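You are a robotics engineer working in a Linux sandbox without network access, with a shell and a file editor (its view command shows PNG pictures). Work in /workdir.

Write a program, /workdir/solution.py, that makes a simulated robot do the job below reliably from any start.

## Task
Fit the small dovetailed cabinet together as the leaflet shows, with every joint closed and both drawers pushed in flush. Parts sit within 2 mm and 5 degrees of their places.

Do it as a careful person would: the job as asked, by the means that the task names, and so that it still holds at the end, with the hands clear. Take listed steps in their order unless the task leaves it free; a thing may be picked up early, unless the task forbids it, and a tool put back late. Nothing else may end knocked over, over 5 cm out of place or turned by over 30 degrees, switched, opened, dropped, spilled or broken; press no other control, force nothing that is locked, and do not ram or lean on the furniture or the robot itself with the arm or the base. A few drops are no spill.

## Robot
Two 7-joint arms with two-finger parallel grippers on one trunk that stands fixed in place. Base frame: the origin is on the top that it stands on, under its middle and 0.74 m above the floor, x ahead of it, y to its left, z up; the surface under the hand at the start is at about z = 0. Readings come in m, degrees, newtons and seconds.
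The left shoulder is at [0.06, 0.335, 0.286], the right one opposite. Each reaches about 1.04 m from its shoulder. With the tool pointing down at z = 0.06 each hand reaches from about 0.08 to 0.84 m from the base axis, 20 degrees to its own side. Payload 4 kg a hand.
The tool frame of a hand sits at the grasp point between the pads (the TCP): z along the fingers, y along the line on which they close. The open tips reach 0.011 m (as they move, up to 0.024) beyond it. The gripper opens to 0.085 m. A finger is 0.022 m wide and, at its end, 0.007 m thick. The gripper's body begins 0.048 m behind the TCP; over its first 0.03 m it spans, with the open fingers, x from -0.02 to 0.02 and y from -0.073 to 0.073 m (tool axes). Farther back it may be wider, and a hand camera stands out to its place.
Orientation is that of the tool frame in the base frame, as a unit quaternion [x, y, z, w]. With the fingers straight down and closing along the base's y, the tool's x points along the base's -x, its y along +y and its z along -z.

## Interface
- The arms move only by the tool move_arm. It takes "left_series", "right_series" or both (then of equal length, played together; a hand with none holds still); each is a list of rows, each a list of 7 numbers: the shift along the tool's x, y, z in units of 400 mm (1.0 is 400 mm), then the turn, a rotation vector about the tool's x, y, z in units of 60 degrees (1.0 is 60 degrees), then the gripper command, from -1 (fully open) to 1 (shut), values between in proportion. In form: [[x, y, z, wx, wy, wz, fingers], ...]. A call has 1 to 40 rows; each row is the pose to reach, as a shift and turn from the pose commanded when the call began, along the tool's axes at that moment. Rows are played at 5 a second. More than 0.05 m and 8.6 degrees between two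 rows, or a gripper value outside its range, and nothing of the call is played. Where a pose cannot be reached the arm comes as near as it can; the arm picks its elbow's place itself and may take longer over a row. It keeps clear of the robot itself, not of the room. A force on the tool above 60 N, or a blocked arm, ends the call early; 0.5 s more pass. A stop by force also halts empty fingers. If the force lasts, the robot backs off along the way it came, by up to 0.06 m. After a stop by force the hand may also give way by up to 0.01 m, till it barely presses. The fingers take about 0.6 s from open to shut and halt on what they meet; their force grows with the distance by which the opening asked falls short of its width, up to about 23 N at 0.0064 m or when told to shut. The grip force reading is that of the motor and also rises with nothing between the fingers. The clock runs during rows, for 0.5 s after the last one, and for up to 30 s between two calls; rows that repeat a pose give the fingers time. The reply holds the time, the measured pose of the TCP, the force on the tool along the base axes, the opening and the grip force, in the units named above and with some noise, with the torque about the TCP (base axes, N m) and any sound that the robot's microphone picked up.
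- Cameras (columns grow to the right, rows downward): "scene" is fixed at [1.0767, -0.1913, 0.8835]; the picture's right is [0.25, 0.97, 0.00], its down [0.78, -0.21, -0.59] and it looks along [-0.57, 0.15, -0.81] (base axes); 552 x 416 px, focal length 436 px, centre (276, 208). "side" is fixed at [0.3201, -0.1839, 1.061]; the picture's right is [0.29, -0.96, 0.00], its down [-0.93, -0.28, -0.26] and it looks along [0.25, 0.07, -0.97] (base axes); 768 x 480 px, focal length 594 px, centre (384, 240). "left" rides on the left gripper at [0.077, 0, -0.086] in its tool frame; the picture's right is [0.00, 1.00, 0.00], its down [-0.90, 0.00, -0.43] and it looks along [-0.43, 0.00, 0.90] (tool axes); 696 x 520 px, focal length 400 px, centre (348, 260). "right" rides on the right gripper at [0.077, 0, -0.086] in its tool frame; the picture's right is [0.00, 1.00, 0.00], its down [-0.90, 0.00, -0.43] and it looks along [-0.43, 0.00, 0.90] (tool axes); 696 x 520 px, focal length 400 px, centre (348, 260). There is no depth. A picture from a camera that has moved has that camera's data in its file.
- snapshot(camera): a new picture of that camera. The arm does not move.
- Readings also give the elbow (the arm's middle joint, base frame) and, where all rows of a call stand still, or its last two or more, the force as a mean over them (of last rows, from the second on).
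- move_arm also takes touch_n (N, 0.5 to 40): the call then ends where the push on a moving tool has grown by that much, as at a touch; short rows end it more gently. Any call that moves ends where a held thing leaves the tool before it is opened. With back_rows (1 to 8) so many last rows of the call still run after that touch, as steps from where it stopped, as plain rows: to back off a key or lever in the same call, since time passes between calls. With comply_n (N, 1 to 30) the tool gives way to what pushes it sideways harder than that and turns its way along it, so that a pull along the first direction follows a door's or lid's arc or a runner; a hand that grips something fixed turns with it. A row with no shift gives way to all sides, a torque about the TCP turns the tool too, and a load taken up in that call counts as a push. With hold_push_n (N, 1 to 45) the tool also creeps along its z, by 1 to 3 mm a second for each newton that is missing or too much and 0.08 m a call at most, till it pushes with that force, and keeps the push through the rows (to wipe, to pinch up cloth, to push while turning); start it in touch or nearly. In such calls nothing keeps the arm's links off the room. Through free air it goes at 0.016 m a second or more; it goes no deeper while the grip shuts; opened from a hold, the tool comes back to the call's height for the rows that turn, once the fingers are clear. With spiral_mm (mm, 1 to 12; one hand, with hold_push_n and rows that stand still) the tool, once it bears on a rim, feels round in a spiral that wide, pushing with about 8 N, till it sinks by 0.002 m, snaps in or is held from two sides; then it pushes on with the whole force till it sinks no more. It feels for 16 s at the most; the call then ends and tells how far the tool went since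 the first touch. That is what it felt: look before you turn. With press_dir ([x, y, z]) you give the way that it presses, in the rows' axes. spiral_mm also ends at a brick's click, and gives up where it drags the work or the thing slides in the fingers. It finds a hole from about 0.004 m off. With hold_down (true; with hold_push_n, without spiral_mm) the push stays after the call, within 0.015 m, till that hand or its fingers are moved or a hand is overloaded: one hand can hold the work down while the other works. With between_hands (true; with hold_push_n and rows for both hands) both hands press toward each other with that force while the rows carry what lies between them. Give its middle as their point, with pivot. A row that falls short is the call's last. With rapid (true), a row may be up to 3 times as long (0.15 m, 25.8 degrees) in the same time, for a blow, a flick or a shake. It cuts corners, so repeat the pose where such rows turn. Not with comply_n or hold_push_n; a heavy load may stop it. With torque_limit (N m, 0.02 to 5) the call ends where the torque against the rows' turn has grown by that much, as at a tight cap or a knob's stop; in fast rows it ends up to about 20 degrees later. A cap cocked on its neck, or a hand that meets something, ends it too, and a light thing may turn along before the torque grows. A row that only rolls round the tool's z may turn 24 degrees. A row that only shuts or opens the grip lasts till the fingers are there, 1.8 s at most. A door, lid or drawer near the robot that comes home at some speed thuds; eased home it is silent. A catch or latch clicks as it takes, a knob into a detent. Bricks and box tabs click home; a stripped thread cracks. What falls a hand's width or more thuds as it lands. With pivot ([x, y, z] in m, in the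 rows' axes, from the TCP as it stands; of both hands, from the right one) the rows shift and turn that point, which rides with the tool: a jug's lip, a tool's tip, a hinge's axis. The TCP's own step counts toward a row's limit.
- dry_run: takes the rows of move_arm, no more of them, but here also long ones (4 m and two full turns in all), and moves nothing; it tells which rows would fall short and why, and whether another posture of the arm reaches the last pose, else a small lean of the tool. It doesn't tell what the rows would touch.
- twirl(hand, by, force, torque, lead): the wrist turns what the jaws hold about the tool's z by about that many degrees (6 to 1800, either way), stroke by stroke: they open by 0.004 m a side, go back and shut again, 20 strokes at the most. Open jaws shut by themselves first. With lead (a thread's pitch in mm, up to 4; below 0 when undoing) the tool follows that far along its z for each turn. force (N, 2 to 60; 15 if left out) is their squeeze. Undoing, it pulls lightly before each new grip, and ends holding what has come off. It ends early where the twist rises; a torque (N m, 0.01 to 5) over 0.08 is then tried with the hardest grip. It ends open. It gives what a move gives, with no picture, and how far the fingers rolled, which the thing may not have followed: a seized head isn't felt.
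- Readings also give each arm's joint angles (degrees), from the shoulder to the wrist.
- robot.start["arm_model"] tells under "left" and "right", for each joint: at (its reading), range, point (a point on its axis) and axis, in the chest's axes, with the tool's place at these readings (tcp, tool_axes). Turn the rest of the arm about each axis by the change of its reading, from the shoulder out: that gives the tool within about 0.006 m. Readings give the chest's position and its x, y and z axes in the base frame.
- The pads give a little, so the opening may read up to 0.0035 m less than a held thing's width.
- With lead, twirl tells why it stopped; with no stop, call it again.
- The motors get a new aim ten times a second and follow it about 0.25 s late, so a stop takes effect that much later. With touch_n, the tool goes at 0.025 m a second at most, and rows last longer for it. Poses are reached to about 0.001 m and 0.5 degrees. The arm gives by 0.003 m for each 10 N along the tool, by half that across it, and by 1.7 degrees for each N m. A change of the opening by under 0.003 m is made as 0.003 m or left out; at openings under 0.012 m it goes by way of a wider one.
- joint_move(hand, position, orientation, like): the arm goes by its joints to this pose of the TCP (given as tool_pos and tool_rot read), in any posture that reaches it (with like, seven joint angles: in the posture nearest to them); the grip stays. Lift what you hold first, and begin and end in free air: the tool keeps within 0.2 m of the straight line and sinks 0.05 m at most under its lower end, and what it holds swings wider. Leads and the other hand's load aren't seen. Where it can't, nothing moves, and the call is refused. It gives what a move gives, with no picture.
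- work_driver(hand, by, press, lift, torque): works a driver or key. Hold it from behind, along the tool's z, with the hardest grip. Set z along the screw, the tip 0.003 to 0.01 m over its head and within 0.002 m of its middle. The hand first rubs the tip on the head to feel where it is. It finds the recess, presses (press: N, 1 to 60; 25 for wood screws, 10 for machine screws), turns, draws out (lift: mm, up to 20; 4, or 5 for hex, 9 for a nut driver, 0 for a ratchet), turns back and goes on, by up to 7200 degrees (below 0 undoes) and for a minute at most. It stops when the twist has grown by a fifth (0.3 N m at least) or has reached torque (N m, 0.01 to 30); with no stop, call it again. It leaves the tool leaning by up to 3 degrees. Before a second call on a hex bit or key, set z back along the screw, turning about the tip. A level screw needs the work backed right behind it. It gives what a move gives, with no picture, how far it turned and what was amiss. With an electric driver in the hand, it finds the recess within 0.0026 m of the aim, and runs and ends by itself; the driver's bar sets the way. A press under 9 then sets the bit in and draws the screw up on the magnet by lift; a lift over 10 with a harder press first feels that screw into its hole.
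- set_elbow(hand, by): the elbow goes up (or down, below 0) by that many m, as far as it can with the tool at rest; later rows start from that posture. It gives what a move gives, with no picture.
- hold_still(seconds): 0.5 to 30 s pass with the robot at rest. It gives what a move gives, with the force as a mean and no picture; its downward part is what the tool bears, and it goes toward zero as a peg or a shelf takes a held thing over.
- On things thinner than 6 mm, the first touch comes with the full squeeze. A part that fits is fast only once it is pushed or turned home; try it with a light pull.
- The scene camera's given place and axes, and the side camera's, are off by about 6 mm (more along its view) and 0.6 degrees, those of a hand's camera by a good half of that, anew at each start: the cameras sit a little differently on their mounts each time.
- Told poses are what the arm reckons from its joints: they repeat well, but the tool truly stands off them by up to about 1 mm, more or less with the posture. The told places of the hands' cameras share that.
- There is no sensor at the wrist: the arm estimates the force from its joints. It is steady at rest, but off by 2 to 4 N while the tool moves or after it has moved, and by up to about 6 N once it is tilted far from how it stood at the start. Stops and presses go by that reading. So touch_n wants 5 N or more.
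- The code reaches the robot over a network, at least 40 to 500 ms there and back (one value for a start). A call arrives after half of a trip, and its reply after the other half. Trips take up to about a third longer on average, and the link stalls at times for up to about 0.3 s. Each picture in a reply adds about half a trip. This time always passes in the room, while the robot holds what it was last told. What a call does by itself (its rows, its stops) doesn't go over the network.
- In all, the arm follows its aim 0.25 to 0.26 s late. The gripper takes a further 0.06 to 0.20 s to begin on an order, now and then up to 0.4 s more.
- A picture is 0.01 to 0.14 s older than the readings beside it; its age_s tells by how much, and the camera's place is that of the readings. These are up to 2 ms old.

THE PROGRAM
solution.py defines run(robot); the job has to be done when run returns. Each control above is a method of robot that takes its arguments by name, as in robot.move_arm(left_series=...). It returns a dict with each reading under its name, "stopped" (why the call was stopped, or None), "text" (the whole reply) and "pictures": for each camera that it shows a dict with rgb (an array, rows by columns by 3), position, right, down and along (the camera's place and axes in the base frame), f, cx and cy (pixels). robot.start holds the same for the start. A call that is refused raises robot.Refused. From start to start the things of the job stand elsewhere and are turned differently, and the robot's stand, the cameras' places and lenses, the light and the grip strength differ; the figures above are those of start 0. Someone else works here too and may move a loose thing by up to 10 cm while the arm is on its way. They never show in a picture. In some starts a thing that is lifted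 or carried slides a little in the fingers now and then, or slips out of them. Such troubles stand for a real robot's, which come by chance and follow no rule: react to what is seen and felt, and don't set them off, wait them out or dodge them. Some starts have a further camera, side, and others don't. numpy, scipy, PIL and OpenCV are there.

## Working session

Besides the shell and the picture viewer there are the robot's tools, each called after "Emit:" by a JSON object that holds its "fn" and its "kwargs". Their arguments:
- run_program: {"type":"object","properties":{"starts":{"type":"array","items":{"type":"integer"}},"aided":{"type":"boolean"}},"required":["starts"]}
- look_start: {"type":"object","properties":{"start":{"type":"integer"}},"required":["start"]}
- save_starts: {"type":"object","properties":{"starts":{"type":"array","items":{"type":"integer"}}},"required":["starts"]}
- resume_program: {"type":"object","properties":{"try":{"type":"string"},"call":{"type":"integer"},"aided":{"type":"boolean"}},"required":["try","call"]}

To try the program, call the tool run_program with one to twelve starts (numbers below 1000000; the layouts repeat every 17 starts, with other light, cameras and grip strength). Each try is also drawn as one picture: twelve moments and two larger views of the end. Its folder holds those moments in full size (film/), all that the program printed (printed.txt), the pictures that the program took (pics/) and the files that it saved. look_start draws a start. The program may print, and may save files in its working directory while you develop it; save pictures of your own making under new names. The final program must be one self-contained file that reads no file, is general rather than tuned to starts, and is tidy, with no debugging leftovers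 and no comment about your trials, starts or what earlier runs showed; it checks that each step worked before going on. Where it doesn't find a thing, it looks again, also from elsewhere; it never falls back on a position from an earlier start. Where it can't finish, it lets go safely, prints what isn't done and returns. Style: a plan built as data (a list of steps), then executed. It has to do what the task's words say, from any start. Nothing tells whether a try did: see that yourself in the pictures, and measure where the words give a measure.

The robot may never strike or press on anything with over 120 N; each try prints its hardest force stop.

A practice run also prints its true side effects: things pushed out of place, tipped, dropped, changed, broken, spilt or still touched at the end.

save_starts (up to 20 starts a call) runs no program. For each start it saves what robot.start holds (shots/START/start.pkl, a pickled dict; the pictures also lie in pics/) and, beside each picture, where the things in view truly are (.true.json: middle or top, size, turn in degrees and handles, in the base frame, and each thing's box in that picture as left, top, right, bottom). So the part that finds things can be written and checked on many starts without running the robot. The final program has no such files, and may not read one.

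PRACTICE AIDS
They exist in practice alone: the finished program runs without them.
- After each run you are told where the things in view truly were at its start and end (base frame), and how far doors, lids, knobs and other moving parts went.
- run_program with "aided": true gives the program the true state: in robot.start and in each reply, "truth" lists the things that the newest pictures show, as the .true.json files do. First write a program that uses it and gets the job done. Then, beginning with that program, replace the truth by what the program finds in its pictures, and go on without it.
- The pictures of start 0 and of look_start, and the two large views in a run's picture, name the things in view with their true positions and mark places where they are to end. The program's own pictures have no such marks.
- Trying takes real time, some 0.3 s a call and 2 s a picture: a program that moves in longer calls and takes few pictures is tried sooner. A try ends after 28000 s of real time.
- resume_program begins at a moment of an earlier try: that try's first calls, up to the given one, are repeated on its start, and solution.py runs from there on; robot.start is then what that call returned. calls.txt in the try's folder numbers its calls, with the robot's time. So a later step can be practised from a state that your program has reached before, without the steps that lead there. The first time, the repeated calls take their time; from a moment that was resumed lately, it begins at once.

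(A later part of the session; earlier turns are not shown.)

```bash
cd /workdir && cat src/a_shapes.py
```

```text
"""Fit the dovetailed cabinet together with two arms and their hand cameras.

Lengths are in mm, angles in degrees, forces in N and poses are 4 x 4 matrices in the base frame.
The cabinet's own axes are x along its length, y toward its back and z up.
"""
import contextlib
import copy
import functools
import itertools
from collections import Counter, namedtuple

import cv2
import numpy as np
from numpy.linalg import inv, norm
from scipy.sparse.csgraph import dijkstra
from scipy.spatial import cKDTree
from scipy.spatial.transform import Rotation


class Trouble(Exception):
    """An action could not be done or did not have its effect."""


class Refusal(Trouble):
    """The robot would not begin a move."""


def first(candidates):
    """The first candidate that is something, or None."""
    return next(filter(None, candidates), None)


# ---------------------------------------------------------------------------------- poses

X, Y, Z = np.eye(3)


def frame(position, axes=np.eye(3)):
    result = np.zeros(np.broadcast_shapes(np.shape(position)[:-1], np.shape(axes)[:-2]) + (4, 4))
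    result[..., :3, :3], result[..., :3, 3], result[..., 3, 3] = axes, position, 1
    return result


def pose(x=0., y=0., z=0., rx=0., ry=0., rz=0.):
    return frame((x, y, z), Rotation.from_rotvec((rx, ry, rz), degrees=True).as_matrix())


def twist(motion):
    """The six numbers that pose() turns into this motion."""
    return np.r_[motion[:3, 3], Rotation.from_matrix(motion[:3, :3]).as_rotvec(degrees=True)]


def gap(one, other):
    """Distance and angle between two poses."""
    change = twist(inv(one) @ other)
    return norm(change[:3]), norm(change[3:])


def carry(motion, points):
    return points @ np.swapaxes(motion[..., :3, :3], -1, -2) + motion[..., None, :3, 3]


def unit(vectors):
    return vectors / np.maximum(norm(vectors, axis=-1, keepdims=True), 1e-9)


def spin(axis, angles):
    """Rotations about a coordinate axis by angles in radians."""
    i, j = (axis + 1) % 3, (axis + 2) % 3
    result = np.zeros(np.shape(angles) + (3, 3))
    result[..., axis, axis] = 1
    result[..., i, i] = result[..., j, j] = np.cos(angles)
    result[..., j, i], result[..., i, j] = np.sin(angles), -np.sin(angles)
    return result


def rigid(axes):
    return Rotation.from_matrix(axes).as_matrix()


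def heading_of(direction):
    return np.degrees(np.arctan2(direction[1], direction[0]))


HALF_TURNS = [pose(), pose(rz=180), pose(rx=180), pose(ry=180)]


# --------------------------------------------------------------------------------- shapes

TABLE, WALNUT, MAPLE, CHERRY, BLACK, OAK, PAPER, OTHER = range(8)


class Prism:
    """A convex solid through some outlines, each given with its level along one axis."""

    def __init__(self, sections, material, axis=2, rounded=False):
        count, bands = len(sections[0][1]), len(sections) - 1
        self.corners = np.vstack([np.insert(np.array(outline, float), axis, level, axis=1) for level, outline in sections])
        self.material, self.rounded, self.faces, self.edges = material, rounded, [], []
        for base, i in itertools.product(range(0, bands * count, count), range(count)):
            a, b = base + i, base + (i + 1) % count
            self.faces.append([a, b, b + count, a + count])
            self.edges += [(a, b, a, a - count if base else -2), (b, b + count, a, b)]
        self.edges += [(a + count, b + count, a, -1) for a, b, *_ in self.faces[-count:]]
        self.faces += [list(range(count)), list(range(-count, 0))]
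        a, b, c = self.corners[[face[:3] for face in self.faces]].transpose(1, 0, 2)
        normals = unit(np.cross(b - a, c - a))
        normals *= np.sign((normals * (a - self.corners.mean(0))).sum(1))[:, None]
        self.planes = np.c_[normals, (normals * a).sum(1)]

    def edge_samples(self, step):
        """For each sample its place, the stretch of edge that it stands for, and the normals on either side."""
        for number, (a, b, one, other) in enumerate(self.edges):
            start, whole = self.corners[a], self.corners[b] - self.corners[a]
            count = int(max(norm(whole) / step + 1, 0 if self.rounded else min(norm(whole), 4)))
            for share in (np.arange(count) + 0.5) / count:
                yield (start + share * whole, whole / count, self.planes[one, :3], self.planes[other, :3]), number

    def face_samples(self, step):
        for index, face in enumerate(self.faces):
            corners, normal = self.corners[face], self.planes[index, :3]
            axes = np.array([unit(corners[1] - corners[0]), np.cross(normal, unit(corners[1] - corners[0]))])
            others = np.delete(self.planes, index, axis=0)
            for offset in itertools.product(*(spaced(size - 2, step) for size in np.ptp(corners @ axes.T, axis=0))):
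                point = corners.mean(0) + offset @ axes
                if (others[:, :3] @ point < others[:, 3] - 0.1).all():
                    yield point, normal


def spaced(length, step):
    count = max(1, int(length / step) + 1)
    return (np.arange(count) - (count - 1) / 2) * step


def drawn_out(outline, levels, material, **options):
    return Prism([(level, outline) for level in levels], material, **options)


def block(xs, ys, zs, material):
    return drawn_out([(xs[0], ys[0]), (xs[1], ys[0]), (xs[1], ys[1]), (xs[0], ys[1])], zs, material)


def circle(u, v, radius):
    return [(u + radius * np.cos(a), v + radius * np.sin(a)) for a in np.radians(np.arange(15, 360, 30))]


def both(half):
    return -half, half


class Shape:
    """Prisms joined into one body, with sample points on its creases and on its faces."""

    def __init__(self, prisms, step=2., boxes=None):
        most = max(len(prism.planes) for prism in prisms)
        self.planes = np.array([np.resize(prism.planes, (most, 4)) for prism in prisms])
        self.boxes = np.array(boxes or [(prism.corners.min(0), prism.corners.max(0)) for prism in prisms])
        self.corners = np.vstack([prism.corners for prism in prisms])
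        self.low, self.high = self.boxes[:, 0].min(0), self.boxes[:, 1].max(0)
        self.materials = np.array([prism.material for prism in prisms])

        edges = [(sample, number * len(prisms) + index, prism.rounded)
                 for index, prism in enumerate(prisms) for sample, number in prism.edge_samples(step)]
        samples, line, rounded = (np.array(values) for values in zip(*edges))
        point, stretch, one, other = samples.transpose(1, 0, 2)
        along = unit(stretch)
        ring = np.array([self.material_at(point + 0.1 * (np.cos(a) * one + np.sin(a) * np.cross(along, one)))
                         for a in np.radians(np.arange(22.5, 360, 45))])
        air = (ring < 0).sum(0)
        flat = (air == 4) & ((ring == ring.max(0)).sum(0) == 4) & ~rounded
        keep = (air > 0) & (air < 8) & ~flat
        self.edge, self.stretch, self.line, self.rounded = point[keep], stretch[keep], line[keep], rounded[keep]
        self.flanks = np.stack([one, other], axis=1)[keep]

        faces = [(sample, prism.material) for prism in prisms for sample in prism.face_samples(2 * step)]
        point, normal = np.array([sample for sample, _ in faces]).transpose(1, 0, 2)
        keep = self.material_at(point + 0.01 * normal) < 0
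        self.face, self.facing = point[keep], normal[keep]
        self.material = np.array([material for _, material in faces])[keep]

    def material_at(self, points):
        inside = (np.einsum('spi,ni->nsp', self.planes[..., :3], points) < self.planes[..., 3]).all(2)
        return np.where(inside, self.materials, -1).max(1)

    def hides(self, points, eye):
        """Which points the body hides from an eye, all in its own frame."""
        rays, centre = eye - points, (self.low + self.high) / 2
        share = (((centre - points) * rays).sum(1) / (rays * rays).sum(1)).clip(0, 1)
        near = norm(points + share[:, None] * rays - centre, axis=1) < norm(self.high - centre)
        normals, offsets = self.planes[..., :3], self.planes[..., 3] - 0.05
        heights = offsets - np.einsum('spi,ni->nsp', normals, points[near])
        slopes = normals @ eye - offsets + heights + 1e-9
        enter = np.where(slopes < 0, heights / slopes, 0).max(2).clip(0, None)
        leave = np.where(slopes > 0, heights / slopes, 1).min(2).clip(None, 1)
        near[near] = (leave - enter > 1e-4).any(1)
        return near


class Wires:
    """Bare edges that show from wherever the x axis points."""

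    def __init__(self, lines, count=10):
        self.line = np.repeat(np.arange(len(lines)), count)
        self.stretch = (lines[self.line, 1] - lines[self.line, 0]) / count
        self.edge = lines[self.line, 0] + self.stretch * (np.arange(len(self.line))[:, None] % count + 0.5)
        self.rounded, self.flanks = self.line < 0, np.tile(X, (len(self.line), 2, 1))
        self.low, self.high = self.edge.min(0), self.edge.max(0)

    @staticmethod
    def hides(points, eye):
        return np.zeros(len(points), bool)


def fingers():
    """The sharp edges of the fully open fingers in the tool frame: those of the metal's side, and two of the pad."""
    lines = np.array([[(11, y, -25), (11, y, 6)] for y in (44.14, 49.16)] + [[(11, 44.8, z), (11, 48.5, z)] for z in (-27, 7)]
                     + [[(-11, 42.6, -25), (-11, 42.6, 2)], [(-6, 42.6, 10.48), (8, 42.6, 10.48)]])
    return np.vstack([lines, lines * (1, -1, 1)])


def board(groove_floor):
    """Bottom or top: a walnut board with two tails at each end and a groove that stops short of the back."""
    prisms = [block(both(4.55), (19.55, 30), both(5), WALNUT), block(both(4.55), (-30, 19.55), groove_floor, WALNUT)]
    for sx in both(1):
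        prisms.append(block((sx * 4.55, sx * 59.6), both(30), both(5), WALNUT))
        for sy in both(1):
            tail = np.array([(59.6, 6.05), (70, 4.25), (70, 25.75), (59.6, 24.05)]) * (sx, sy)
            prisms.append(drawn_out(tail, both(5), WALNUT))
    return prisms


def holes(y, top):
    return [drawn_out(circle(x, y, 3.5), (top - 1, top + 0.02), OTHER) for x in both(22)]


def side():
    prisms = [block(both(5), (-30, 19.45), both(19.9), MAPLE), block(both(5), (24.1, 30), both(19.9), MAPLE),
              block((-0.9, 5), (19.45, 24.1), both(19.9), MAPLE)]
    for heights in ((19.9, 29.65), (-29.65, -19.9)):
        prisms.append(drawn_out([(-5, -5.45), (5, -3.8), (5, 3.8), (-5, 5.45)], heights, MAPLE))
        prisms += [drawn_out([(-5, s * 24.6), (5, s * 26.1), (5, s * 30), (-5, s * 30)], heights, MAPLE) for s in both(1)]
    return prisms


def drawer():
    prisms = [block(both(27.55), (-18, -12.15), both(19.5), CHERRY), block(both(23.55), (26.3, 30), both(19.5), MAPLE),
              block(both(23.55), (-12.15, 26.3), (-19.5, -18), MAPLE), block(both(23.55), (-12.15, 26.3), (-18, -15.5), OTHER),
              drawn_out(circle(0, 0, 6.1), (-30.4, -25), OTHER, axis=1, rounded=True),
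              drawn_out(circle(0, 0, 2.3), (-25, -18), OTHER, axis=1, rounded=True)]
    for s in both(1):
        wall = [(s * 27.25, -12.15), (s * 27.25, 29), (s * 26.25, 30), (s * 23.55, 30), (s * 23.55, -12.15)]
        prisms.append(drawn_out(wall, both(19.5), MAPLE))
    return prisms


def handle():
    def section(radius):
        centres = [(3, 11.5), (-3, 11.5), (-3, 7.5), (3, 7.5)]
        return [(y + radius * np.cos(a), z + radius * np.sin(a)) for quarter, (y, z) in enumerate(centres)
                for a in np.radians(90 * quarter + np.array([0, 30, 60, 90]))]

    ends = [(-36, 0.3), (-35.6, 1.5), (-34.5, 2.6), (-33, 3)]
    prisms = [Prism([(x, section(radius)) for x, radius in ends + [(-x, radius) for x, radius in ends[::-1]]],
                    BLACK, axis=0, rounded=True)]
    for x in both(22):
        prisms += [Prism([(-7.3, circle(x, 0, 5.55)), (4.5, circle(x, 0, 4.5))], BLACK, rounded=True),
                   drawn_out(circle(x, 0, 2.9), (-14.5, -7.3), MAPLE, rounded=True)]
    return prisms


def jig():
    stops = [block((s * 71.3, s * 84.6), both(18.2), (9, 15), MAPLE) for s in both(1)]
    return stops + [block(both(100.5), both(60.5), (0, 9), OAK), block(both(42.3), (31.3, 44.6), (9, 15), MAPLE)]


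def leaflet():
    return [drawn_out([(-96.5, 0), (-94.5, 0), (59, 265), (57, 265)], both(210), PAPER, axis=0)]


SHAPES = {
    'fingers': Wires(fingers()),
    'jig': Shape(jig()),
    'wide rack': Shape([block(both(80), both(42), (0, 18), OAK)]),
    'long rack': Shape([block(both(80), (-64, 20), (0, 18), OAK)] + holes(-44, 18)),
    'leaflet': Shape(leaflet(), step=6., boxes=[[(-210, -97 + 0.58 * z, 0), (210, 97, z + 15)] for z in range(0, 265, 15)]),
    'wall': Shape([block(both(2000), (0, 500), both(2000), OTHER)], step=2000.),
    'bottom': Shape(board((-5, 1.65))),
    'side': Shape(side()),
    'back panel': Shape([block(both(63.5), both(1.9), both(19.85), CHERRY)]),
    'divider': Shape([block(both(3.85), both(24.3), both(22.8), CHERRY)]),
    'top': Shape(board((-1.65, 5)) + holes(0, 5)),
    'handle': Shape(handle()),
    'drawer': Shape(drawer()),
}


Mouth = namedtuple('Mouth', 'frame size beside contrast')
Mouth.__doc__ = """Where a groove comes out of a face: a frame with z outward, the half size of a patch there,
where wood lies beside it, and by how much the two differ at least."""

MOUTHS = {
    'top': [Mouth(pose(y=-30, z=-3.2, rx=90), (2.5, 0.4), ((-10, 0), (10, 0)), 0.2)],
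    'side': [Mouth(pose(ry=turn) @ pose(s * 3, 21.6, 19.9), (0.9, 1), ((-s * 5.5, 0), (0, -6)), 0.45)
             for s, turn in ((-1, 0), (1, 180))],
}


class Thing:
    """Something on the table. Its rest is a pose in which it lies level, wherever that is, or None if it lies askew.

    It may stand in a fixture. A fitted part has a home in the cabinet, and the jig as its fixture unless it is crooked.
    A doubtful thing may have been moved, a lost one has been, and of one that is not oriented it is not known yet
    which way its groove runs.
    """

    def __init__(self, kind, at, rest=np.eye(4)):
        self.kind, self.shape, self.pose, self.rest = kind, SHAPES[kind], at, rest
        self.fixture = self.home = self.origin = None
        self.doubtful, self.lost, self.oriented = False, False, kind not in MOUTHS

    def lose(self):
        self.doubtful, self.lost, self.oriented = True, True, self.kind not in MOUTHS
        self.rest = self.fixture = self.home = None

    @property
    def centre(self):
        return self.pose[:3, 3]

    @property
    def underside(self):
        """The height of its lowest corner."""
        return carry(self.pose, self.shape.corners)[:, 2].min()

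    def surrounds(self, points):
        local = carry(inv(self.pose), points)
        return ((local > self.shape.low - 3) & (local < self.shape.high + 3)).all(1)

    @contextlib.contextmanager
    def moved_to(self, at):
        """Think of the thing as lying somewhere else for a while."""
        real, self.pose = self.pose, at
        try:
            yield
        finally:
            self.pose = real

    def hides(self, points, eye):
        local = carry(inv(self.pose), np.vstack([points, eye]))
        return self.shape.hides(local[:-1], local[-1])

    def could_be_among(self, others):
        """Whether it can be real where it is: not inside the table or other things, and no drawing on the leaflet."""
        points = carry(self.levelled(), self.shape.face - 1.5 * self.shape.facing)[::3]
        inside = points[:, 2] < -1
        for other in others:
            inside |= other.shape.material_at(carry(inv(other.pose), points)) >= 0
        return inside.mean() < 0.35 and self.underside > -10 and not on_leaflet(self.centre, others)

    def levelled(self):
        """Its pose without any error in height and tilt."""
        if self.rest is None:
            return self.pose
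        axes = (self.pose @ inv(self.rest))[:3, :3]
        heading = np.degrees(np.arctan2(axes[1, 0] - axes[0, 1], axes[0, 0] + axes[1, 1]))
        return frame((*self.centre[:2], self.rest[2, 3]), (pose(rz=heading) @ self.rest)[:3, :3])


def on_leaflet(points, things):
    return np.any([thing.surrounds(points) for thing in things if thing.kind == 'leaflet'], axis=0)
```

```bash
cd /workdir && cat src/g_job.py
```

```text
# -------------------------------------------------------------------------------- the job

class Job:
    """The actions that the plan is made of."""

    def __init__(self, robot):
        self.cell = Cell(robot)

    def find_jig(self):
        self.cell.find_jig()

    def find_leaflet(self):
        self.cell.find_leaflet()

    def find_parts(self):
        self.cell.find_parts()

    def fit(self, kind, home):
        place = Place(self.cell, kind, home)
        if not place.filled:
            self.cell.take_stock(kind)
            for part in place.hindrances:
                self.lay_aside(part)
            if place.part:
                arm = self.straighten(place)
            else:
                self.insert(arm := self.fetch(place), place)
            self.release(arm, place)

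    def straighten(self, place):
        """Take hold of a part that has been knocked crooked, and set it right where it stands; returns that arm."""
        part, part.home = place.part, None
        if not (transfer := place.transfer(part, [hold for hold in place.holds(part) if hold[1] is HALF_TURNS[0]])):
            raise Trouble(f'no hand can set the {part.kind} straight')
        arm, last = transfer[0].arm, place.joint.entry[-1]
        self.cell.engage(arm)
        self.seize(*transfer)
        arm.trail = [pose(z=HOVER) @ arm.aim]
        arm.line(place.seat(pose(z=0.5) @ last) @ inv(arm.grip), 1.2, touch_n=9)
        self.press(arm, place, last)
        return arm

    def lay_aside(self, part):
        """Lay a part where it is in nobody's way; returns whether a hand could."""
        cell = self.cell
        for pickup in distinct(pickup for grasp in grasps(part) for pickup in pickups(cell, part, grasp)):
            if landing := first(landings(cell, pickup.arm, part, pickup.grasp, pickup.posture, resting(part.kind))):
                self.pick(pickup)
                self.put_down(pickup.arm, landing[1])
                return True
        return False

    def fetch(self, place):
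        """Get a part for this place into a hand, held so that it can go in; returns that arm."""
        for _ in range(5):
            self.cell.take_stock(place.kind)
            ready = [part for part in place.spares if part.oriented]
            if transfers := [transfer for part in ready if (transfer := place.transfer(part, place.holds(part)))]:
                pickup, twin = min(transfers, key=lambda transfer: transfer[0].cost)
                self.pick(pickup, twin)
                return pickup.arm
            if detour := first(map(place.detour, place.spares)):
                self.pick(detour[0])
                self.put_down(detour[0].arm, detour[1])
            elif pickup := first(map(place.relay, ready)):
                return self.hand_over(pickup, place)
            elif stroke := first(rake(self.cell, part) for part in place.spares):
                self.draw(stroke)
            elif not any(self.lay_aside(other) for part in place.spares for other in self.cell.loose_parts_near(part)):
                break
        raise Trouble(f'no hand can take the {place.kind} to its place')

    def pick(self, pickup, twin=np.eye(4)):
        """Take a part from where it lies and lift it."""
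        arm = pickup.arm
        self.cell.engage(arm)
        self.seize(pickup, twin)
        arm.trail = [pose(z=HOVER) @ arm.aim]
        arm.back_out()

    def hand_over(self, pickup, place):
        """Take a part with one hand and pass it to the other, held so that it can go in; returns that other arm."""
        giver, part = pickup.arm, pickup.part
        self.cell.engage(giver.other)
        self.pick(pickup)
        giver.follow(giver.look())
        if not (takeover := first(place.takeovers(part, [(giver, pickup.grasp._replace(grip=giver.grip))]))):
            raise Trouble(f'the {part.kind} is not held so that it can be passed on')
        *_, at, onward, twin = takeover
        giver.go(ends_of_reach(at @ inv(giver.grip))[1::-1])
        giver.follow(giver.look())
        self.seize(onward, twin)
        giver.let_go()
        giver.park()
        onward.arm.trail.clear()
        return onward.arm

    def seize(self, pickup, twin):
        """Line the open hand up with a part by sight, and close on it."""
        cell, arm, part, grasp = self.cell, pickup.arm, pickup.part, pickup.grasp

        def sighted():
            if not cell.measure([arm.look()], part):
                raise Trouble(f'the {part.kind} is not where it was seen')
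            if not opening_for(cell, part, grasp, margin=-0.3):
                raise Trouble(f'the fingers have no room at the {part.kind}')
            return part.pose @ inv(grasp.grip)

        arm.tried.append(grasp.grip)
        arm.fingers(pickup.opening)
        arm.go(ends_of_reach(part.pose @ inv(grasp.grip)))
        tool = sighted()
        arm.advance(tool @ pose(z=-35), 10)
        arm.advance(tool, 4)
        tool = sighted()
        if gap(arm.pose, tool)[0] > 1.5:
            arm.advance(tool, 4)
        arm.fingers(0)
        if not max(grasp.width - 4, 2) < arm.width < grasp.width + 2.5:
            arm.fingers(pickup.opening)
            raise Trouble(f'the fingers did not close on the {part.kind}')
        offset = twist(inv(arm.pose) @ part.pose @ inv(grasp.grip))
        part.origin = (part.pose, part.rest, part.fixture) if part.home is None else None
        arm.take(part, pose(*offset * (1, 0, 1, 0, 1, 0)) @ grasp.grip @ twin)

    def put_down(self, arm, spot):
        self.cell.engage(arm)
        arm.go(ends_of_reach(spot @ inv(arm.grip))[::-1])
        with contextlib.suppress(Trouble):
            arm.follow(arm.look())
        self.lower(arm, spot)

    @staticmethod
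    def lower(arm, spot):
        """Lower the held part toward a pose on the table till it touches, and let go."""
        part = arm.held
        for height, step in ((12, 8), (-4, 1.5)):
            if arm.line(pose(z=height) @ spot @ inv(arm.grip), step, touch_n=6):
                break
        arm.line(frame(arm.pose[:3, 3], arm.aim[:3, :3]))
        part.pose, part.rest, part.doubtful = spot, spot, True
        arm.let_go()

    def draw(self, stroke):
        """Draw a part over the table with the fingertips."""
        arm, part = stroke.arm, stroke.part
        self.cell.engage(arm)
        arm.fingers(RAKE_OPENING)
        arm.go(stroke.way)
        views = [arm.look()]
        if edge_evidence(views, [part], self.cell.things)[1] > 4 and not self.cell.measure(views, part):
            raise Trouble(f'the {part.kind} is not where it was seen')
        arm.advance(stroke.way[1], 4)
        arm.line(stroke.way[-1], 5, touch_n=12)
        part.pose = frame((arm.aim - stroke.way[1])[:3, 3]) @ part.pose
        part.doubtful = True
        arm.trail = [pose(z=HOVER) @ arm.aim]
        arm.back_out()

    def witness(self, arm, place):
        """Have the other hand watch a joint from where it sees the held part's flank; returns whether it got there."""
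        headings = heading_of(arm.aim[:3, 1]) + np.add.outer((0, 180), (0, 20, -20, 40, -40, 55, -55)).ravel()
        view = self.cell.glance(place.seat(place.joint.gates[-1])[:3, 3], (320, 380, 450), (35, 45, 25), headings)
        arm.line(arm.aim)
        return view is not None

    def observe(self, arm, watched):
        """Measure the held part and the cabinet. A watching hand's picture is tied in by whichever the first one shows better."""
        cell, views = self.cell, [arm.look()]
        blind = not cell.shows_cabinet(views)
        if watched and not blind:
            cell.adjust(views, cell.jig, play=0.05)
            views.append(cell.align(arm.other.look(), cell.cluster(cell.jig)))
        arm.follow(*views)
        if watched and blind:
            views.append(cell.align(arm.other.look(), [arm.held]))
        if watched or not blind:
            cell.adjust(views, cell.jig, play=0.2)

    def insert(self, arm, place):
        """Line the held part up by sight and feel it into its joint, a little aside each time that it catches."""
        part, joint = arm.held, place.joint

        def tool(offset):
            return place.seat(offset) @ inv(arm.grip)

        def way():
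            if not (poses := place.passage(part, arm.grip, arm.width, margin=-0.5)):
                raise Trouble(f'the {part.kind} is not held so that it can go in')
            return poses

        def goes_in(nudge):
            for offset in joint.entry:
                arm.trail.append(arm.aim)
                arm.line(tool(nudge @ offset), 1.2, touch_n=9)
                self.observe(arm, watched)
                if place.lag(part, offset) > 1.8:
                    return False
            return True

        arm.go(way())
        watched = (arm.edge_on or not self.cell.shows_cabinet([arm.look()])) and self.witness(arm, place)
        self.observe(arm, watched)
        for gate in joint.gates:
            way()
            arm.advance(tool(gate), 4)
        across = self.cell.bottom.pose[:3, :2].T @ arm.aim[:3, 1]
        for count, steps in enumerate(NUDGES):
            nudge = pose(*steps @ (across[::-1] * (1, -1), across))
            self.observe(arm, watched := watched or (count == 2 and self.witness(arm, place)))
            way()
            arm.line(tool(nudge @ joint.gates[-1]), 4)
            if goes_in(nudge):
                return self.press(arm, place, nudge)
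            arm.back_out(len(joint.gates))
        part.oriented = part.kind not in MOUTHS
        raise Trouble(f'the {part.kind} does not go in')

    @staticmethod
    def press(arm, place, offset):
        """Close a joint that goes downward by a firm push."""
        if place.joint.way[2]:
            arm.line(place.seat(offset @ pose(z=-3)) @ inv(arm.grip), 1)
            arm.line(place.seat(offset) @ inv(arm.grip), 2)

    @staticmethod
    def release(arm, place):
        part = arm.held
        arm.let_go()
        part.home, part.origin = place.home, None
        if not place.check(arm.look()):
            part.lose()
            raise Trouble(f'the {part.kind} does not sit right')

    def square(self):
        """If the cabinet has crept in the jig, pinch one of its ends where that end belongs."""
        cell, choices = self.cell, []
        if cell.creep < CREEP:
            return
        proper = cell.jig.pose @ IN_JIG @ pose(x=(inv(cell.jig.pose) @ cell.bottom.pose)[0, 3])
        for arm, end, lean, turn in itertools.product(cell.arms, both(58), (0, 20, -20, 40, -40), (0, 180)):
            tool = proper @ pose(end, 0, 36, ry=lean) @ pose(rx=180) @ pose(z=-fingertip(60), rz=turn)
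            way = [tool @ pose(z=-HOVER), tool]
            if clearance(placed(np.linspace(*way, 5), hand_spheres(FULL_OPENING)), cell.obstacles(), cell.stand).min() > 2:
                choices.append((arm.stance(way)[1] + 60 * arm.parked + abs(lean), arm, way))
        arm, way = cheapest(choices, 'no hand can get at the cabinet')
        cell.engage(arm)
        arm.fingers(FULL_OPENING)
        arm.go(way)
        arm.advance(way[1], 4)
        for opening in (72, 68, 64, 0, FULL_OPENING):
            arm.fingers(opening)
        arm.back_out()
        cell.move_cabinet(proper)
        self.inspect()
        if cell.creep > 2 * CREEP:
            raise Trouble('the cabinet is not square in the jig')

    def push(self, kind, home):
        """Push a drawer in by its knob with the shut fingertips: nearly home, then by as much as it is seen to stand out."""
        cell, place = self.cell, Place(self.cell, kind, home)
        drawer, choices, slack = place.part, [], 0
        if place.proud < FLUSH:
            return

        def tool(finger, short):
            return place.seat(pose(y=-short)) @ finger

        for arm, lean, turn in itertools.product(cell.arms, (10, 25, 40, 0, -10), (0, 180)):
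            finger = pose(*KNOB, rx=lean) @ pose(rx=180) @ pose(rz=90 + turn)
            finger = finger @ pose(x=-11 * np.sign(finger[1, 0]), z=-fingertip(0))
            way = [tool(finger, place.proud + 6) @ pose(z=-HOVER), tool(finger, place.proud + 6), tool(finger, 0)]
            if (clearance(placed(np.array(way), hand_spheres(0)), cell.obstacles(drawer), cell.stand).min() > 3
                    and clearance(placed(way[0], hand_spheres(FULL_OPENING)), cell.obstacles(), cell.stand) > 3):
                cost = arm.stance(way)[1] + 60 * arm.parked + abs(lean - 15) / 2 + 60 * (finger[1, 0] > 0)
                choices.append((cost, arm, way, finger))
        arm, way, finger = cheapest(choices, 'no hand can get at the knob')
        cell.engage(arm)
        arm.go(way)
        for _ in range(5):
            arm.fingers(0)
            arm.advance(tool(finger, place.proud + 6), 5)
            arm.trail.append(arm.aim)
            short = 3 if place.proud > 7 else 0
            arm.line(tool(finger, short - slack), 1.5, touch_n=9)
            reached = -(inv(place.seat()) @ arm.pose @ inv(finger))[1, 3]
            drawer.pose = drawer.pose @ pose(y=max(0, place.proud - reached - slack))
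            arm.trail = [tool(finger, reached + 6) @ pose(z=-HOVER), tool(finger, reached + 6)]
            arm.back_out()
            arm.fingers(FULL_OPENING)
            if not place.check(arm.look()):
                raise Trouble('the drawer does not sit right')
            if not short and place.proud < FLUSH:
                return
            slack = np.clip(place.proud + FORESHORTENING - reached, -2, 2)
        raise Trouble('the drawer does not go flush')

    def inspect(self):
        """Look at the cabinet, best from the front, and see how it stands and whether every part still sits in its place."""
        cell, ahead = self.cell, heading_of(self.cell.jig.pose[:3, 1])
        if view := first(cell.glance((cell.jig.pose @ pose(0, -10, 40))[:3, 3], CLOSE, (45, 55, 35, 65, 78),
                                     ahead + np.arange(-aside, aside + 1, 20)) for aside in (60, 100, 160)):
            if not cell.measure([view], cell.jig):
                raise Trouble('the jig is not where it was seen')
            cell.follow_cabinet([view])
            for part in cell.cluster(cell.jig)[2:]:
                Place(cell, part.kind, part.home).check(view)

    def recover(self):
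        """Get the hands out of tight places and empty, and make sure again where everything is."""
        cell = self.cell
        for part in cell.of_kind(*RESTS):
            part.doubtful |= not part.fixture
        for arm in cell.arms:
            with contextlib.suppress(Trouble):
                arm.back_out()
        for arm in cell.arms:
            if part := arm.held:
                grasp = Grasp(0, arm.grip, arm.width)
                if landing := first(landings(cell, arm, part, grasp, arm.posture, resting(part.kind), margin=-3)):
                    self.put_down(arm, landing[1])
                else:
                    self.set_down(arm)
        if cell.of_kind('leaflet'):
            cell.take_stock()
            self.inspect()

    def set_down(self, arm):
        """Put the held part straight down, whichever way up it is."""
        part = arm.held
        self.lower(arm, pose(z=-part.underside) @ part.pose)
        part.lose()

    def withdraw(self):
        for arm in self.cell.arms:
            if arm.held:
                self.set_down(arm)
            arm.park()

    def attempt(self, action, *arguments):
        """Do an action; returns whether it worked."""
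        try:
            action(self, *arguments)
        except (Trouble, ValueError, LookupError) as trouble:
            print(f'Trouble: {trouble}.')
            return False
        return True

    def is_undone(self, step):
        """Whether what an earlier step achieved has been lost since."""
        place = Place(self.cell, *step.arguments) if step.arguments else None
        return place and (not place.filled or (step.action is Job.push and place.proud > FLUSH))


def cheapest(choices, complaint):
    """Of some tuples that begin with a cost, the rest of the best one."""
    if (best := min(choices, key=lambda choice: choice[0], default=[np.inf]))[0] == np.inf:
        raise Trouble(complaint)
    return best[1:]


Step = namedtuple('Step', 'name action arguments', defaults=[()])

ATTEMPTS = 8
RIGHT_DRAWER, LEFT_DRAWER = ('drawer', pose(32, -12, 24.5)), ('drawer', pose(-32, -12, 24.5))
PLAN = [
    Step('find the jig', Job.find_jig),
    Step('find the leaflet', Job.find_leaflet),
    Step('find the parts', Job.find_parts),
    Step('fit the right side', Job.fit, ('side', pose(65.2, 0, 24.9))),
    Step('fit the left side', Job.fit, ('side', pose(-65.2, 0, 24.9, ry=180))),
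    Step('fit the back panel', Job.fit, ('back panel', pose(0, 21.8, 24.85))),
    Step('fit the divider', Job.fit, ('divider', pose(0, -5.7, 24.45))),
    Step('look the open carcass over', Job.inspect),
    Step('fit the top', Job.fit, ('top', pose(0, 0, 49.8))),
    Step('fit the handle', Job.fit, ('handle', pose(0, 0, 62.3))),
    Step('set the right drawer in', Job.fit, RIGHT_DRAWER),
    Step('push the right drawer flush', Job.push, RIGHT_DRAWER),
    Step('set the left drawer in', Job.fit, LEFT_DRAWER),
    Step('push the left drawer flush', Job.push, LEFT_DRAWER),
    Step('look the cabinet over', Job.inspect),
    Step('square the cabinet in the jig', Job.square),
    Step('take the hands away', Job.withdraw),
]


def run(robot):
    job, setbacks, index = Job(robot), Counter(), 0
    while index < len(PLAN) and setbacks[index] < ATTEMPTS:
        if worked := job.attempt(PLAN[index].action, *PLAN[index].arguments):
            for arm in job.cell.arms:
                arm.forget()
        elif not any(job.attempt(Job.recover) for _ in range(3)):
            break
        following = next((earlier for earlier in range(index) if job.is_undone(PLAN[earlier])), index + worked)
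        setbacks[index] += following <= index
        index = following
    if index < len(PLAN):
        any(job.attempt(Job.withdraw) for _ in range(3))
        print(f'Not done: {"; ".join(step.name for step in PLAN[index:])}.')
    else:
        print('The cabinet is together.')
```

```bash
cd /workdir && cat src/f_joints.py src/e_grasps.py
```

```text
# ---------------------------------------------------------------------------- the cabinet

Joint = namedtuple('Joint', 'way gates entry hosts covers approach twins')
Joint.__doc__ = """How a part goes in: its way, the offsets from home at which it is lined up by sight and those through
which it then goes by touch, the parts that take it and those that must not be in yet, how the fingers best point,
and the turns that leave it the same."""


def above(*heights):
    return [pose(z=height) for height in heights]


def nose_up(depth, height, tilt):
    """A drawer whose rear lower edge is so deep in its opening and so high over the floor."""
    return pose(0, depth - 18, height - 19.5, rx=tilt) @ pose(0, -30, 19.5)


JOINTS = {
    'side': Joint(-Z, above(28, 13), above(6, 0), 'bottom', ('handle', 'top', 'back panel'), -Z, HALF_TURNS[:1]),
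    'back panel': Joint(-Z, above(58, 43), above(36.5, 31, 0), 'side', ('handle', 'top'), -Z, HALF_TURNS),
    'divider': Joint(-Z, above(50, 7), above(0), 'bottom', ('handle', 'top'), -Z, HALF_TURNS),
    'top': Joint(-Z, above(28, 13), above(6, 0), 'side', ('handle',), -Z, HALF_TURNS[:1]),
    'handle': Joint(-Z, above(24, 10), above(4, 0), 'top', (), -Z, HALF_TURNS[:2]),
    'drawer': Joint(Y, [nose_up(-22, 55, 6), nose_up(-18, 6, 6), nose_up(-5, 1.8, 6)],
                    [nose_up(2.5, 1.8, 6), nose_up(2.5, -0.4, 6), nose_up(6, -0.3, 0), nose_up(25, 0.2, 0)],
                    'bottom', (), unit(0.5 * Y - Z), HALF_TURNS[:1]),
}
# Steps aside for a part that catches: in the plane of the pads, where its place is least sure, and across it.
NUDGES = 0.45 * np.array([(0, 0), (0, 0), (1, 0), (-1, 0), (0, 1), (0, -1), (2, 1), (-2, -1), (2, -1), (-2, 1),
                          (3.5, 0), (-3.5, 0), (0, 2), (0, -2), (5, 0), (-5, 0)])
KNOCKS = np.array([pose(0, y, z, *angle * axis) for y, z, angle, axis in
                   itertools.product(range(-12, 4, 3), range(0, 10, 3), range(-30, 31, 2), (X, Y, Z))])
KNOB = np.array([0, -30.8, -2])
# How far a drawer may stand out, how much deeper it looks from the front than it is, and how far the cabinet may creep.
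FLUSH, FORESHORTENING, CREEP = 1.4, 0.4, 1.3


class Place:
    """Where one part belongs in the cabinet."""

    def __init__(self, cell, kind, home):
        self.cell, self.kind, self.home, self.joint = cell, kind, home, JOINTS[kind]
        self.usual_grade = 0.6 if kind == 'drawer' else 0.85

    @property
    def part(self):
        return next((thing for thing in self.cell.things if thing.home is self.home), None)

    @property
    def filled(self):
        return bool(self.part and self.part.fixture)

    @property
    def proud(self):
        """How far its part stands out to the front."""
        return -(inv(self.seat()) @ self.part.pose)[1, 3]

    @property
    def spares(self):
        return [thing for thing in self.cell.of_kind(self.kind) if thing.home is None]

    @property
    def hindrances(self):
        """What has to be taken away first: other parts that have fallen on the jig, and fitted ones that bar an empty joint."""
        cell = self.cell
        fallen = [part for part in cell.of_kind(*RESTS) if part.home is None and cell.jig.surrounds(part.centre * (1, 1, 0))]
        covers = [part for kind in self.joint.covers for part in cell.of_kind(kind) if part.home is not None]
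        return fallen if self.part else [part for part in fallen if part.kind != self.kind] + covers

    def seat(self, offset=np.eye(4)):
        """The part's pose at an offset from its home, going by the parts that take it as they now stand."""
        bottom, drawn, found = self.cell.bottom, [], []
        for host in [part for part in self.cell.cluster(bottom) if part.kind == self.joint.hosts] or [bottom]:
            points = np.array([(host.home[0, 3], self.home[1, 3] + step, 0) for step in both(3)])
            drawn += list(points[:, :2] @ (1, 1j))
            found += list(carry(inv(bottom.pose) @ host.pose @ inv(host.home), points)[:, :2] @ (1, 1j))
        turn = np.angle(np.vdot(drawn - np.mean(drawn), found - np.mean(found)))
        shift = np.mean(found) - np.mean(drawn) * np.exp(1j * turn)
        return (bottom.pose @ pose(shift.real, shift.imag, rz=np.degrees(turn))
                @ frame(self.home[:3, 3]) @ offset @ frame((0, 0, 0), self.home[:3, :3]))

    def lag(self, part, offset=np.eye(4)):
        """How far the part's last corner is short of an offset from home, along its way."""
        corners = np.array(list(itertools.product(*zip(part.shape.low, part.shape.high))))
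        short = (carry(self.seat(offset), corners) - carry(part.pose, corners)) @ self.cell.jig.pose[:3, :3] @ self.joint.way
        return short.max()

    def trace(self, views):
        """Fit the part to the views wherever it is near here, if need be as knocked about a little; returns its grade."""
        cell, part = self.cell, self.part
        whole, *others = cell.groups(cell.jig)[0]
        groups = [whole._replace(things=whole.things + [part]), *others, Group([part], part.pose, (1, 2, 1, 1, 1, 1))]
        fit(views, groups, cell.things, (8, 6, 4, 3, 2, 2))
        was, (confirmed, shown) = part.pose, edge_evidence(views, [part], cell.things)
        if confirmed < 0.8 * self.usual_grade * shown:
            foot = frame((*part.centre[:2], part.underside), cell.bottom.pose[:3, :3])
            knocked = hunt(views, part, foot @ KNOCKS @ inv(foot) @ was, (1.5, 1.5, 1.5, 3, 3, 3), cell.things)
            if knocked * shown < confirmed + max(0.2 * shown, 2.5):
                part.pose = was
        return edge_grade(views, [part], cell.things)

    def sits(self, views, least):
        """Whether the part sits right, with at least this share of its usual grade; one that hardly shows is taken to."""
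        cell, part, turn = self.cell, self.part, frame((0, 0, 0), self.home[:3, :3])
        part.fixture, hidden = None, edge_evidence(views, [part], cell.things)[1] < 3.5
        confirmed = hidden or self.trace(views) > least * self.usual_grade
        home = self.seat() @ inv(turn)
        error = twist(inv(home) @ part.pose @ inv(turn))
        if hidden or (confirmed and (abs(error[:3]) * (1 - self.joint.way.clip(0, 1))).max() < 2 and abs(error[3:]).max() < 3.5):
            part.pose, part.fixture = home @ pose(*error * (1, 1, 0, 0, 0, 1)) @ turn, cell.jig
            cell.adjust(views, part, play=0.3)
        return self.filled

    def check(self, view):
        """Whether the part sits right. If the view raises a doubt, close looks decide whether it is crooked or gone."""
        cell, part = self.cell, self.part
        before = {thing: thing.pose for thing in cell.things}
        if not self.sits([view], least=0.6):
            for thing in before:
                thing.pose = before[thing]
            views = list(cell.close_looks(part.centre)) or [view]
            if not self.sits(views, least=0.4) and edge_grade(views, [part], cell.things) < 0.6 * self.usual_grade:
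                part.lose()
        return self.filled

    def passage(self, part, grip, width, margin=1.5):
        """The tool's first, last and parting pose on the way in, if the hand and the part have room."""
        cell, way = self.cell, np.array([self.seat(offset) for offset in self.joint.gates + self.joint.entry])
        tools, strangers = way @ inv(grip), [thing for thing in cell.obstacles(part) if thing not in cell.cluster(cell.jig)]
        if (clearance(placed(tools, hand_spheres(width)), cell.obstacles(part), cell.stand).min() > margin
                and room_to_let_go(cell, part, tools[-1], width, margin - 1)
                and clearance(placed(way, as_spheres(part.shape.edge[::4])), strangers).min() > 3):
            return [tools[0], tools[-1], tools[-1] @ pose(z=-HOVER)]

    def holds(self, part):
        """Grasps of the part as it lies with which it could go in, each with the turn under which it does."""
        result = []
        for grasp, twin in itertools.product(grasps(part), self.joint.twins):
            axes = self.home[:3, :3] @ (grasp.grip @ twin)[:3, :3].T
            if abs(axes[2, 1]) < 0.3 and axes[2, 2] < -0.4:
                lean = np.degrees(np.arccos(min(1, axes[:, 2] @ self.joint.approach)))
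                blind = max(0, axes[:2, 0] @ self.joint.way[:2])
                result.append((grasp._replace(cost=grasp.cost + 0.6 * lean + 30 * blind), twin))
        return sorted(result, key=lambda hold: hold[0].cost)

    def transfer(self, part, holds):
        """The best way for one hand to take the part straight to this place: a pickup and a turn, or None."""
        best, least = None, np.inf
        for grasp, twin in holds:
            if grasp.cost + 20 > least:
                break
            if opening_for(self.cell, part, grasp) and (way := self.passage(part, grasp.grip @ twin, grasp.width)):
                for pickup in pickups(self.cell, part, grasp):
                    cost = pickup.cost + pickup.arm.stance(way, pickup.posture)[1]
                    if cost < least:
                        best, least = (pickup._replace(cost=cost), twin), cost
        return best

    def detour(self, part):
        """A pickup and a pose on the table from which the part can then be taken straight to this place, or None."""
        cell = self.cell
        starts = distinct(pickup for grasp in grasps(part) for pickup in pickups(cell, part, grasp))
        for rest in resting(part.kind) if starts else ():
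            with part.moved_to(rest):
                holds = [(grasp, twin) for grasp, twin in self.holds(part)[:300]
                         if self.passage(part, grasp.grip @ twin, grasp.width)]
            for pickup in starts if holds else ():
                best, least = None, np.inf
                for cost, spot in landings(cell, pickup.arm, part, pickup.grasp, pickup.posture, [rest])[:16]:
                    with part.moved_to(spot):
                        onward = self.transfer(part, holds[:40])
                    if onward and cost + onward[0].cost < least:
                        best, least = (pickup, spot), cost + onward[0].cost
                if best:
                    return best

    def takeovers(self, part, offers):
        """For each offer (arm, grasp) that lets the other arm take the part over and bring it here: how, and with which turn."""
        with part.moved_to(self.seat()):
            holds = [grasp for grasp, twin in self.holds(part)
                     if twin is HALF_TURNS[0] and self.passage(part, grasp.grip, grasp.width)]
        holds = [(hold._replace(grip=hold.grip @ twin), twin) for hold in holds[:60] for twin in self.joint.twins]
        takers = np.array([sweep(hold, (0, 15, 35)) for hold, _ in holds])
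        for giver, grasp in offers if holds else ():
            apart = np.flatnonzero(clearance(takers, [], sweep(grasp, (0, 15, 35))) > 5)
            for hold, twin in (holds[index] for index in apart[:6]):
                if found := meeting(self.cell, giver, part, grasp, hold):
                    at, pickup = found
                    if pickup.arm.stance(self.passage(part, hold.grip @ twin, hold.width))[0] is not None:
                        yield giver, grasp, at, pickup, twin
                        break

    def relay(self, part):
        """A pickup after which the other hand can take the part over and bring it here, or None."""
        offers = ((pickup.arm, grasp) for grasp in grasps(part) for pickup in pickups(self.cell, part, grasp))
        for giver, grasp, *_ in self.takeovers(part, offers):
            return first(pickup for pickup in pickups(self.cell, part, grasp) if pickup.arm is giver)


def distinct(pickups, count=200):
    """The best of the first few pickups for each arm and each way in which the fingers point at the part."""
    best = {}
    for pickup in sorted(itertools.islice(pickups, count), key=lambda pickup: pickup.cost):
        best.setdefault((pickup.arm, *np.round(pickup.grasp.grip[2, :3], 1)), pickup)
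    return list(best.values())
# --------------------------------------------------------------------------------- grasps

Pinch = namedtuple('Pinch', 'axis box cost')
Pinch.__doc__ = """Two opposite faces of a box in a part, along one of the part's axes, that the pads can close on."""

Grasp = namedtuple('Grasp', 'cost grip width')
Grasp.__doc__ = """A hold on a part; the grip is the part's pose in the tool frame."""

Pickup = namedtuple('Pickup', 'cost arm part grasp opening posture')
Stroke = namedtuple('Stroke', 'cost arm part way')

PINCHES = {
    'side': [Pinch(1, (both(5), both(30), both(29.65)), 0), Pinch(0, (both(5), (-30, 19.45), both(19.9)), 35),
             Pinch(2, (both(5), both(4), both(29.65)), 20)],
    'back panel': [Pinch(axis, (both(63.5), both(1.9), both(19.85)), 0) for axis in (1, 2)],
    'divider': [Pinch(axis, (both(3.85), both(24.3), both(22.8)), 0) for axis in (0, 1, 2)],
    'top': [Pinch(axis, (both(59.6), both(30), both(5)), 0) for axis in (1, 2)],
    'handle': [Pinch(0, (both(36), both(6), (4.5, 14.5)), 0), Pinch(1, (both(36), both(6), (4.5, 14.5)), 45),
               Pinch(2, (both(14), both(6), (4.5, 14.5)), 20)],
    'drawer': [Pinch(0, (both(27.5), (-18, 29), both(19.5)), 0), Pinch(2, (both(27.2), (-18, 29), both(19.5)), 20),
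               Pinch(1, (both(27), (-18, -12.15), both(19.5)), 30), Pinch(1, (both(23), (26.3, 30), both(19.5)), 30),
               Pinch(1, (both(27), (-18, 30), both(19.5)), 20)],
}
PAD = np.array([(x, 0, -back) for x in np.arange(-10.5, 11) for back in np.arange(0.5, 30)])
RAKE_OPENING = 25.


def grasps(part):
    """The ways to take a part from above as it lies, the best first."""
    result = []
    for pinch in PINCHES[part.kind]:
        axis, box = part.pose[:3, pinch.axis], np.array(list(itertools.product(*pinch.box)))
        if abs(axis[2]) > 0.35:
            continue
        along = max([*part.pose[:3, :3].T, *-part.pose[:3, :3].T], key=lambda direction: direction @ np.cross(axis, Z))
        local = inv(frame(carry(part.pose, box).mean(0), np.array([along, axis, np.cross(along, axis)]).T)) @ part.pose
        length, width, height = np.ptp(carry(local, box), axis=0)
        for lean, turn, depth in itertools.product(range(-60, 61, 10), (0, 180), (22, 14, 8, 5, 2.6)):
            tip = pose(ry=lean) @ pose(rx=180) @ pose(rz=turn)
            tip[2, 3] = height / 2 - depth - carry(tip, PAD)[:, 2].min()
            pad = carry(tip, PAD)
            pad = pad[abs(pad[:, 2]) < height / 2, 0]
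            for shift in (0, 7, -7, 14, -14, 22, -22, 34, -34, 48, -48):
                if abs(shift) < length / 2 and (area := (abs(pad - pad.mean() + shift) < length / 2).sum()) > 12:
                    tool = frame((shift - pad.mean(), 0, 0)) @ tip @ frame(-fingertip(width) * Z)
                    cost = pinch.cost + 300 / np.sqrt(area) + 0.4 * abs(shift) + 0.15 * abs(lean)
                    result.append(Grasp(cost, inv(tool) @ local, width))
    return sorted(result, key=lambda grasp: grasp.cost)


def ends_of_reach(tool):
    """The tool's poses on its way to a grasp from behind, and away from it upward."""
    return [tool @ pose(z=-HOVER), tool, pose(z=HOVER) @ tool]


def opening_for(cell, part, grasp, margin=1.):
    """The widest useful opening with which a hand gets to a grasp, or None."""
    tool = part.pose @ inv(grasp.grip)
    if clearance(placed(tool, hand_spheres(grasp.width)), cell.obstacles(part), cell.stand) > margin - 0.2:
        way = np.array([tool @ frame(-back * Z) for back in (0, 6, 15, 30, HOVER)])
        for opening in np.minimum(grasp.width + np.array([20, 12, 7]), FULL_OPENING):
            if clearance(placed(way, hand_spheres(opening)), cell.obstacles(), cell.stand).min() > margin:
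                return opening


def pickups(cell, part, grasp):
    """The arms that can take the part by this grasp, and how."""
    way = ends_of_reach(part.pose @ inv(grasp.grip))
    if (opening := opening_for(cell, part, grasp)) and all(cell.in_sight(part.centre, tool) for tool in way[:2]):
        for arm in cell.arms:
            posture, cost = arm.stance(way)
            if posture is not None:
                cost += grasp.cost + (grasp.width + 20 - opening) / 2 + 25 * arm.parked
                cost += 40 * sum(np.less(gap(grasp.grip, grip), (20, 25)).all() for grip in arm.tried)
                yield Pickup(cost, arm, part, grasp, opening, posture)


def room_to_let_go(cell, part, tool, width, margin):
    way = np.array([tool @ frame(-back * Z) for back in (0, 10, 25, HOVER)])
    return all(clearance(placed(way, hand_spheres(opening)), cell.obstacles(part), cell.stand).min() > margin
               for opening in (width, min(width + 12, FULL_OPENING)))


def free_spots(cell, part):
    """Places on the table with room for the part and a hand, those in the middle first."""
    spots = np.array([(x, y, 0.) for x in range(180, 750, 60) for y in range(-360, 361, 60)])
    radius = norm(part.shape.high) + 45
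    for thing in cell.obstacles(part):
        local = carry(inv(thing.pose), spots + thing.centre * Z)
        spots = spots[norm(local - local.clip(thing.shape.low, thing.shape.high), axis=1) > radius]
    ahead = carry(inv(cell.jig.pose), spots)
    in_the_way = (abs(ahead[:, 0]) < 160) & (ahead[:, 1] < 0) & (ahead[:, 1] > -260)
    return spots[(norm(spots - (420, 0, 0), axis=1) + 150 * in_the_way).argsort()]


def landings(cell, arm, part, grasp, start, rests, margin=0.5):
    """Some poses on the table in which an arm can put down what it holds by this grasp, each after its cost, best first."""
    result = []
    for rest, spot, heading in itertools.product(rests, free_spots(cell, part)[:16:2], range(0, 360, 30)):
        place = pose(*spot, rz=heading) @ rest
        tool = place @ inv(grasp.grip)
        if (len(result) < 36 and abs(tool[2, 1]) < 0.3 and tool[2, 2] < -0.45
                and room_to_let_go(cell, part, tool, grasp.width, margin)
                and (cost := arm.stance(ends_of_reach(tool)[::-1], start)[1]) < np.inf):
            result.append((cost, place))
    return sorted(result, key=lambda landing: landing[0])


def sweep(grasp, backs):
    """Where a hand's spheres come in the part's frame while it opens and goes back from a grasp, high over the table."""
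    tools = pose(z=999) @ inv(grasp.grip) @ frame(np.outer(backs, -Z))
    shut, opened = hand_spheres(grasp.width), hand_spheres(min(grasp.width + 14, FULL_OPENING))
    return np.vstack([placed(tools[0], shut), *placed(tools, opened)])


def meeting(cell, giver, part, grasp, hold):
    """The best pose in the air at which one arm offers a part by a grasp, and how the other takes it by a hold; or None."""
    taker, best, least = giver.other, None, np.inf
    across = unit(grasp.grip[2, :3] - hold.grip[2, :3]) * -np.sign(giver.linkage.shoulder[1])
    aside = unit(np.cross(across, np.eye(3)[abs(across).argmin()]))
    level = frame((0, 0, 0), np.array([aside, across, np.cross(aside, across)]))
    for spot, heading, roll in itertools.product(free_spots(cell, part)[:9:3], (0, 25, -25), range(0, 360, 30)):
        at = pose(*spot[:2], 190, rz=heading) @ pose(ry=roll) @ level
        ways = [ends_of_reach(at @ inv(each.grip)) for each in (grasp, hold)]
        hands = np.vstack([placed(tool, hand_spheres(FULL_OPENING)) for way in ways for tool in way])
        if max(way[1][2, 2] for way in ways) < 0.2 and clearance(hands, cell.obstacles(part), cell.stand) > 1.5 * MARGIN:
            (offer, cost), (posture, more) = giver.stance(ways[0][1::-1]), taker.stance(ways[1])
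            if cost + more < least and clearance(giver.linkage.spheres(offer), [], taker.linkage.spheres(posture)) > 30:
                least = cost + more
                best = at, Pickup(least, taker, part, hold, min(hold.width + 14, FULL_OPENING), posture)
    return best


def strokes(cell, part, shift):
    """The ways to draw a part over the table by a shift, with the fingertips behind it."""
    corners, others, hand = carry(part.pose, part.shape.corners), cell.obstacles(part), hand_spheres(RAKE_OPENING)
    slides = frame(np.linspace(0 * shift, shift, 12))
    if clearance(placed(slides[3:], as_spheres(corners + 5 * Z)), others).min() < 2:
        return
    away = frame(part.centre * (1, 1, 0)) @ pose(rz=heading_of(-shift))
    for lean, turn, aside in itertools.product(range(0, 61, 10), (0, 180), (0, 8, -8)):
        tool = pose(y=aside, ry=-lean) @ pose(rx=180) @ pose(rz=turn)
        tool[2, 3] = max(2.5, corners[:, 2].max() - 12) - carry(tool, PAD + fingertip(RAKE_OPENING) * Z)[:, 2].min()
        starts = away @ frame(np.outer(range(150, -30, -3), X)) @ tool
        start = starts[max(0, (clearance(placed(starts, hand), [part]) > 2).argmin() - 3)]
        way = np.vstack([[pose(z=HOVER) @ start], slides @ start])
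        if clearance(placed(way, hand), others, cell.stand).min() > 2:
            way = way[[0, 1, 6, -1]]
            for arm in cell.arms:
                yield Stroke(arm.stance(way)[1] + 0.3 * lean + abs(aside) + 25 * arm.parked, arm, part, way)


def rake(cell, part):
    """The best stroke that draws a part to where a hand can take it, or None."""
    best, least = None, np.inf
    for length, heading in itertools.product((60, 120, 180, 210, 250, 320), range(0, 360, 15)):
        shift = length * pose(rz=heading)[:3, 0]
        if 0.2 * length + 60 < least and 200 < norm(part.centre + shift) < 800:
            stroke = min(strokes(cell, part, shift), key=lambda stroke: stroke.cost, default=None)
            if stroke and stroke.cost < least:
                with part.moved_to(frame(shift) @ part.pose):
                    choices = itertools.islice((grasp for grasp in grasps(part) if opening_for(cell, part, grasp)), 30)
                    onward = first(pickup for grasp in choices for pickup in pickups(cell, part, grasp))
                if onward and (cost := 0.2 * length + stroke.cost + onward.cost) < least:
                    best, least = stroke, cost
    return best
```

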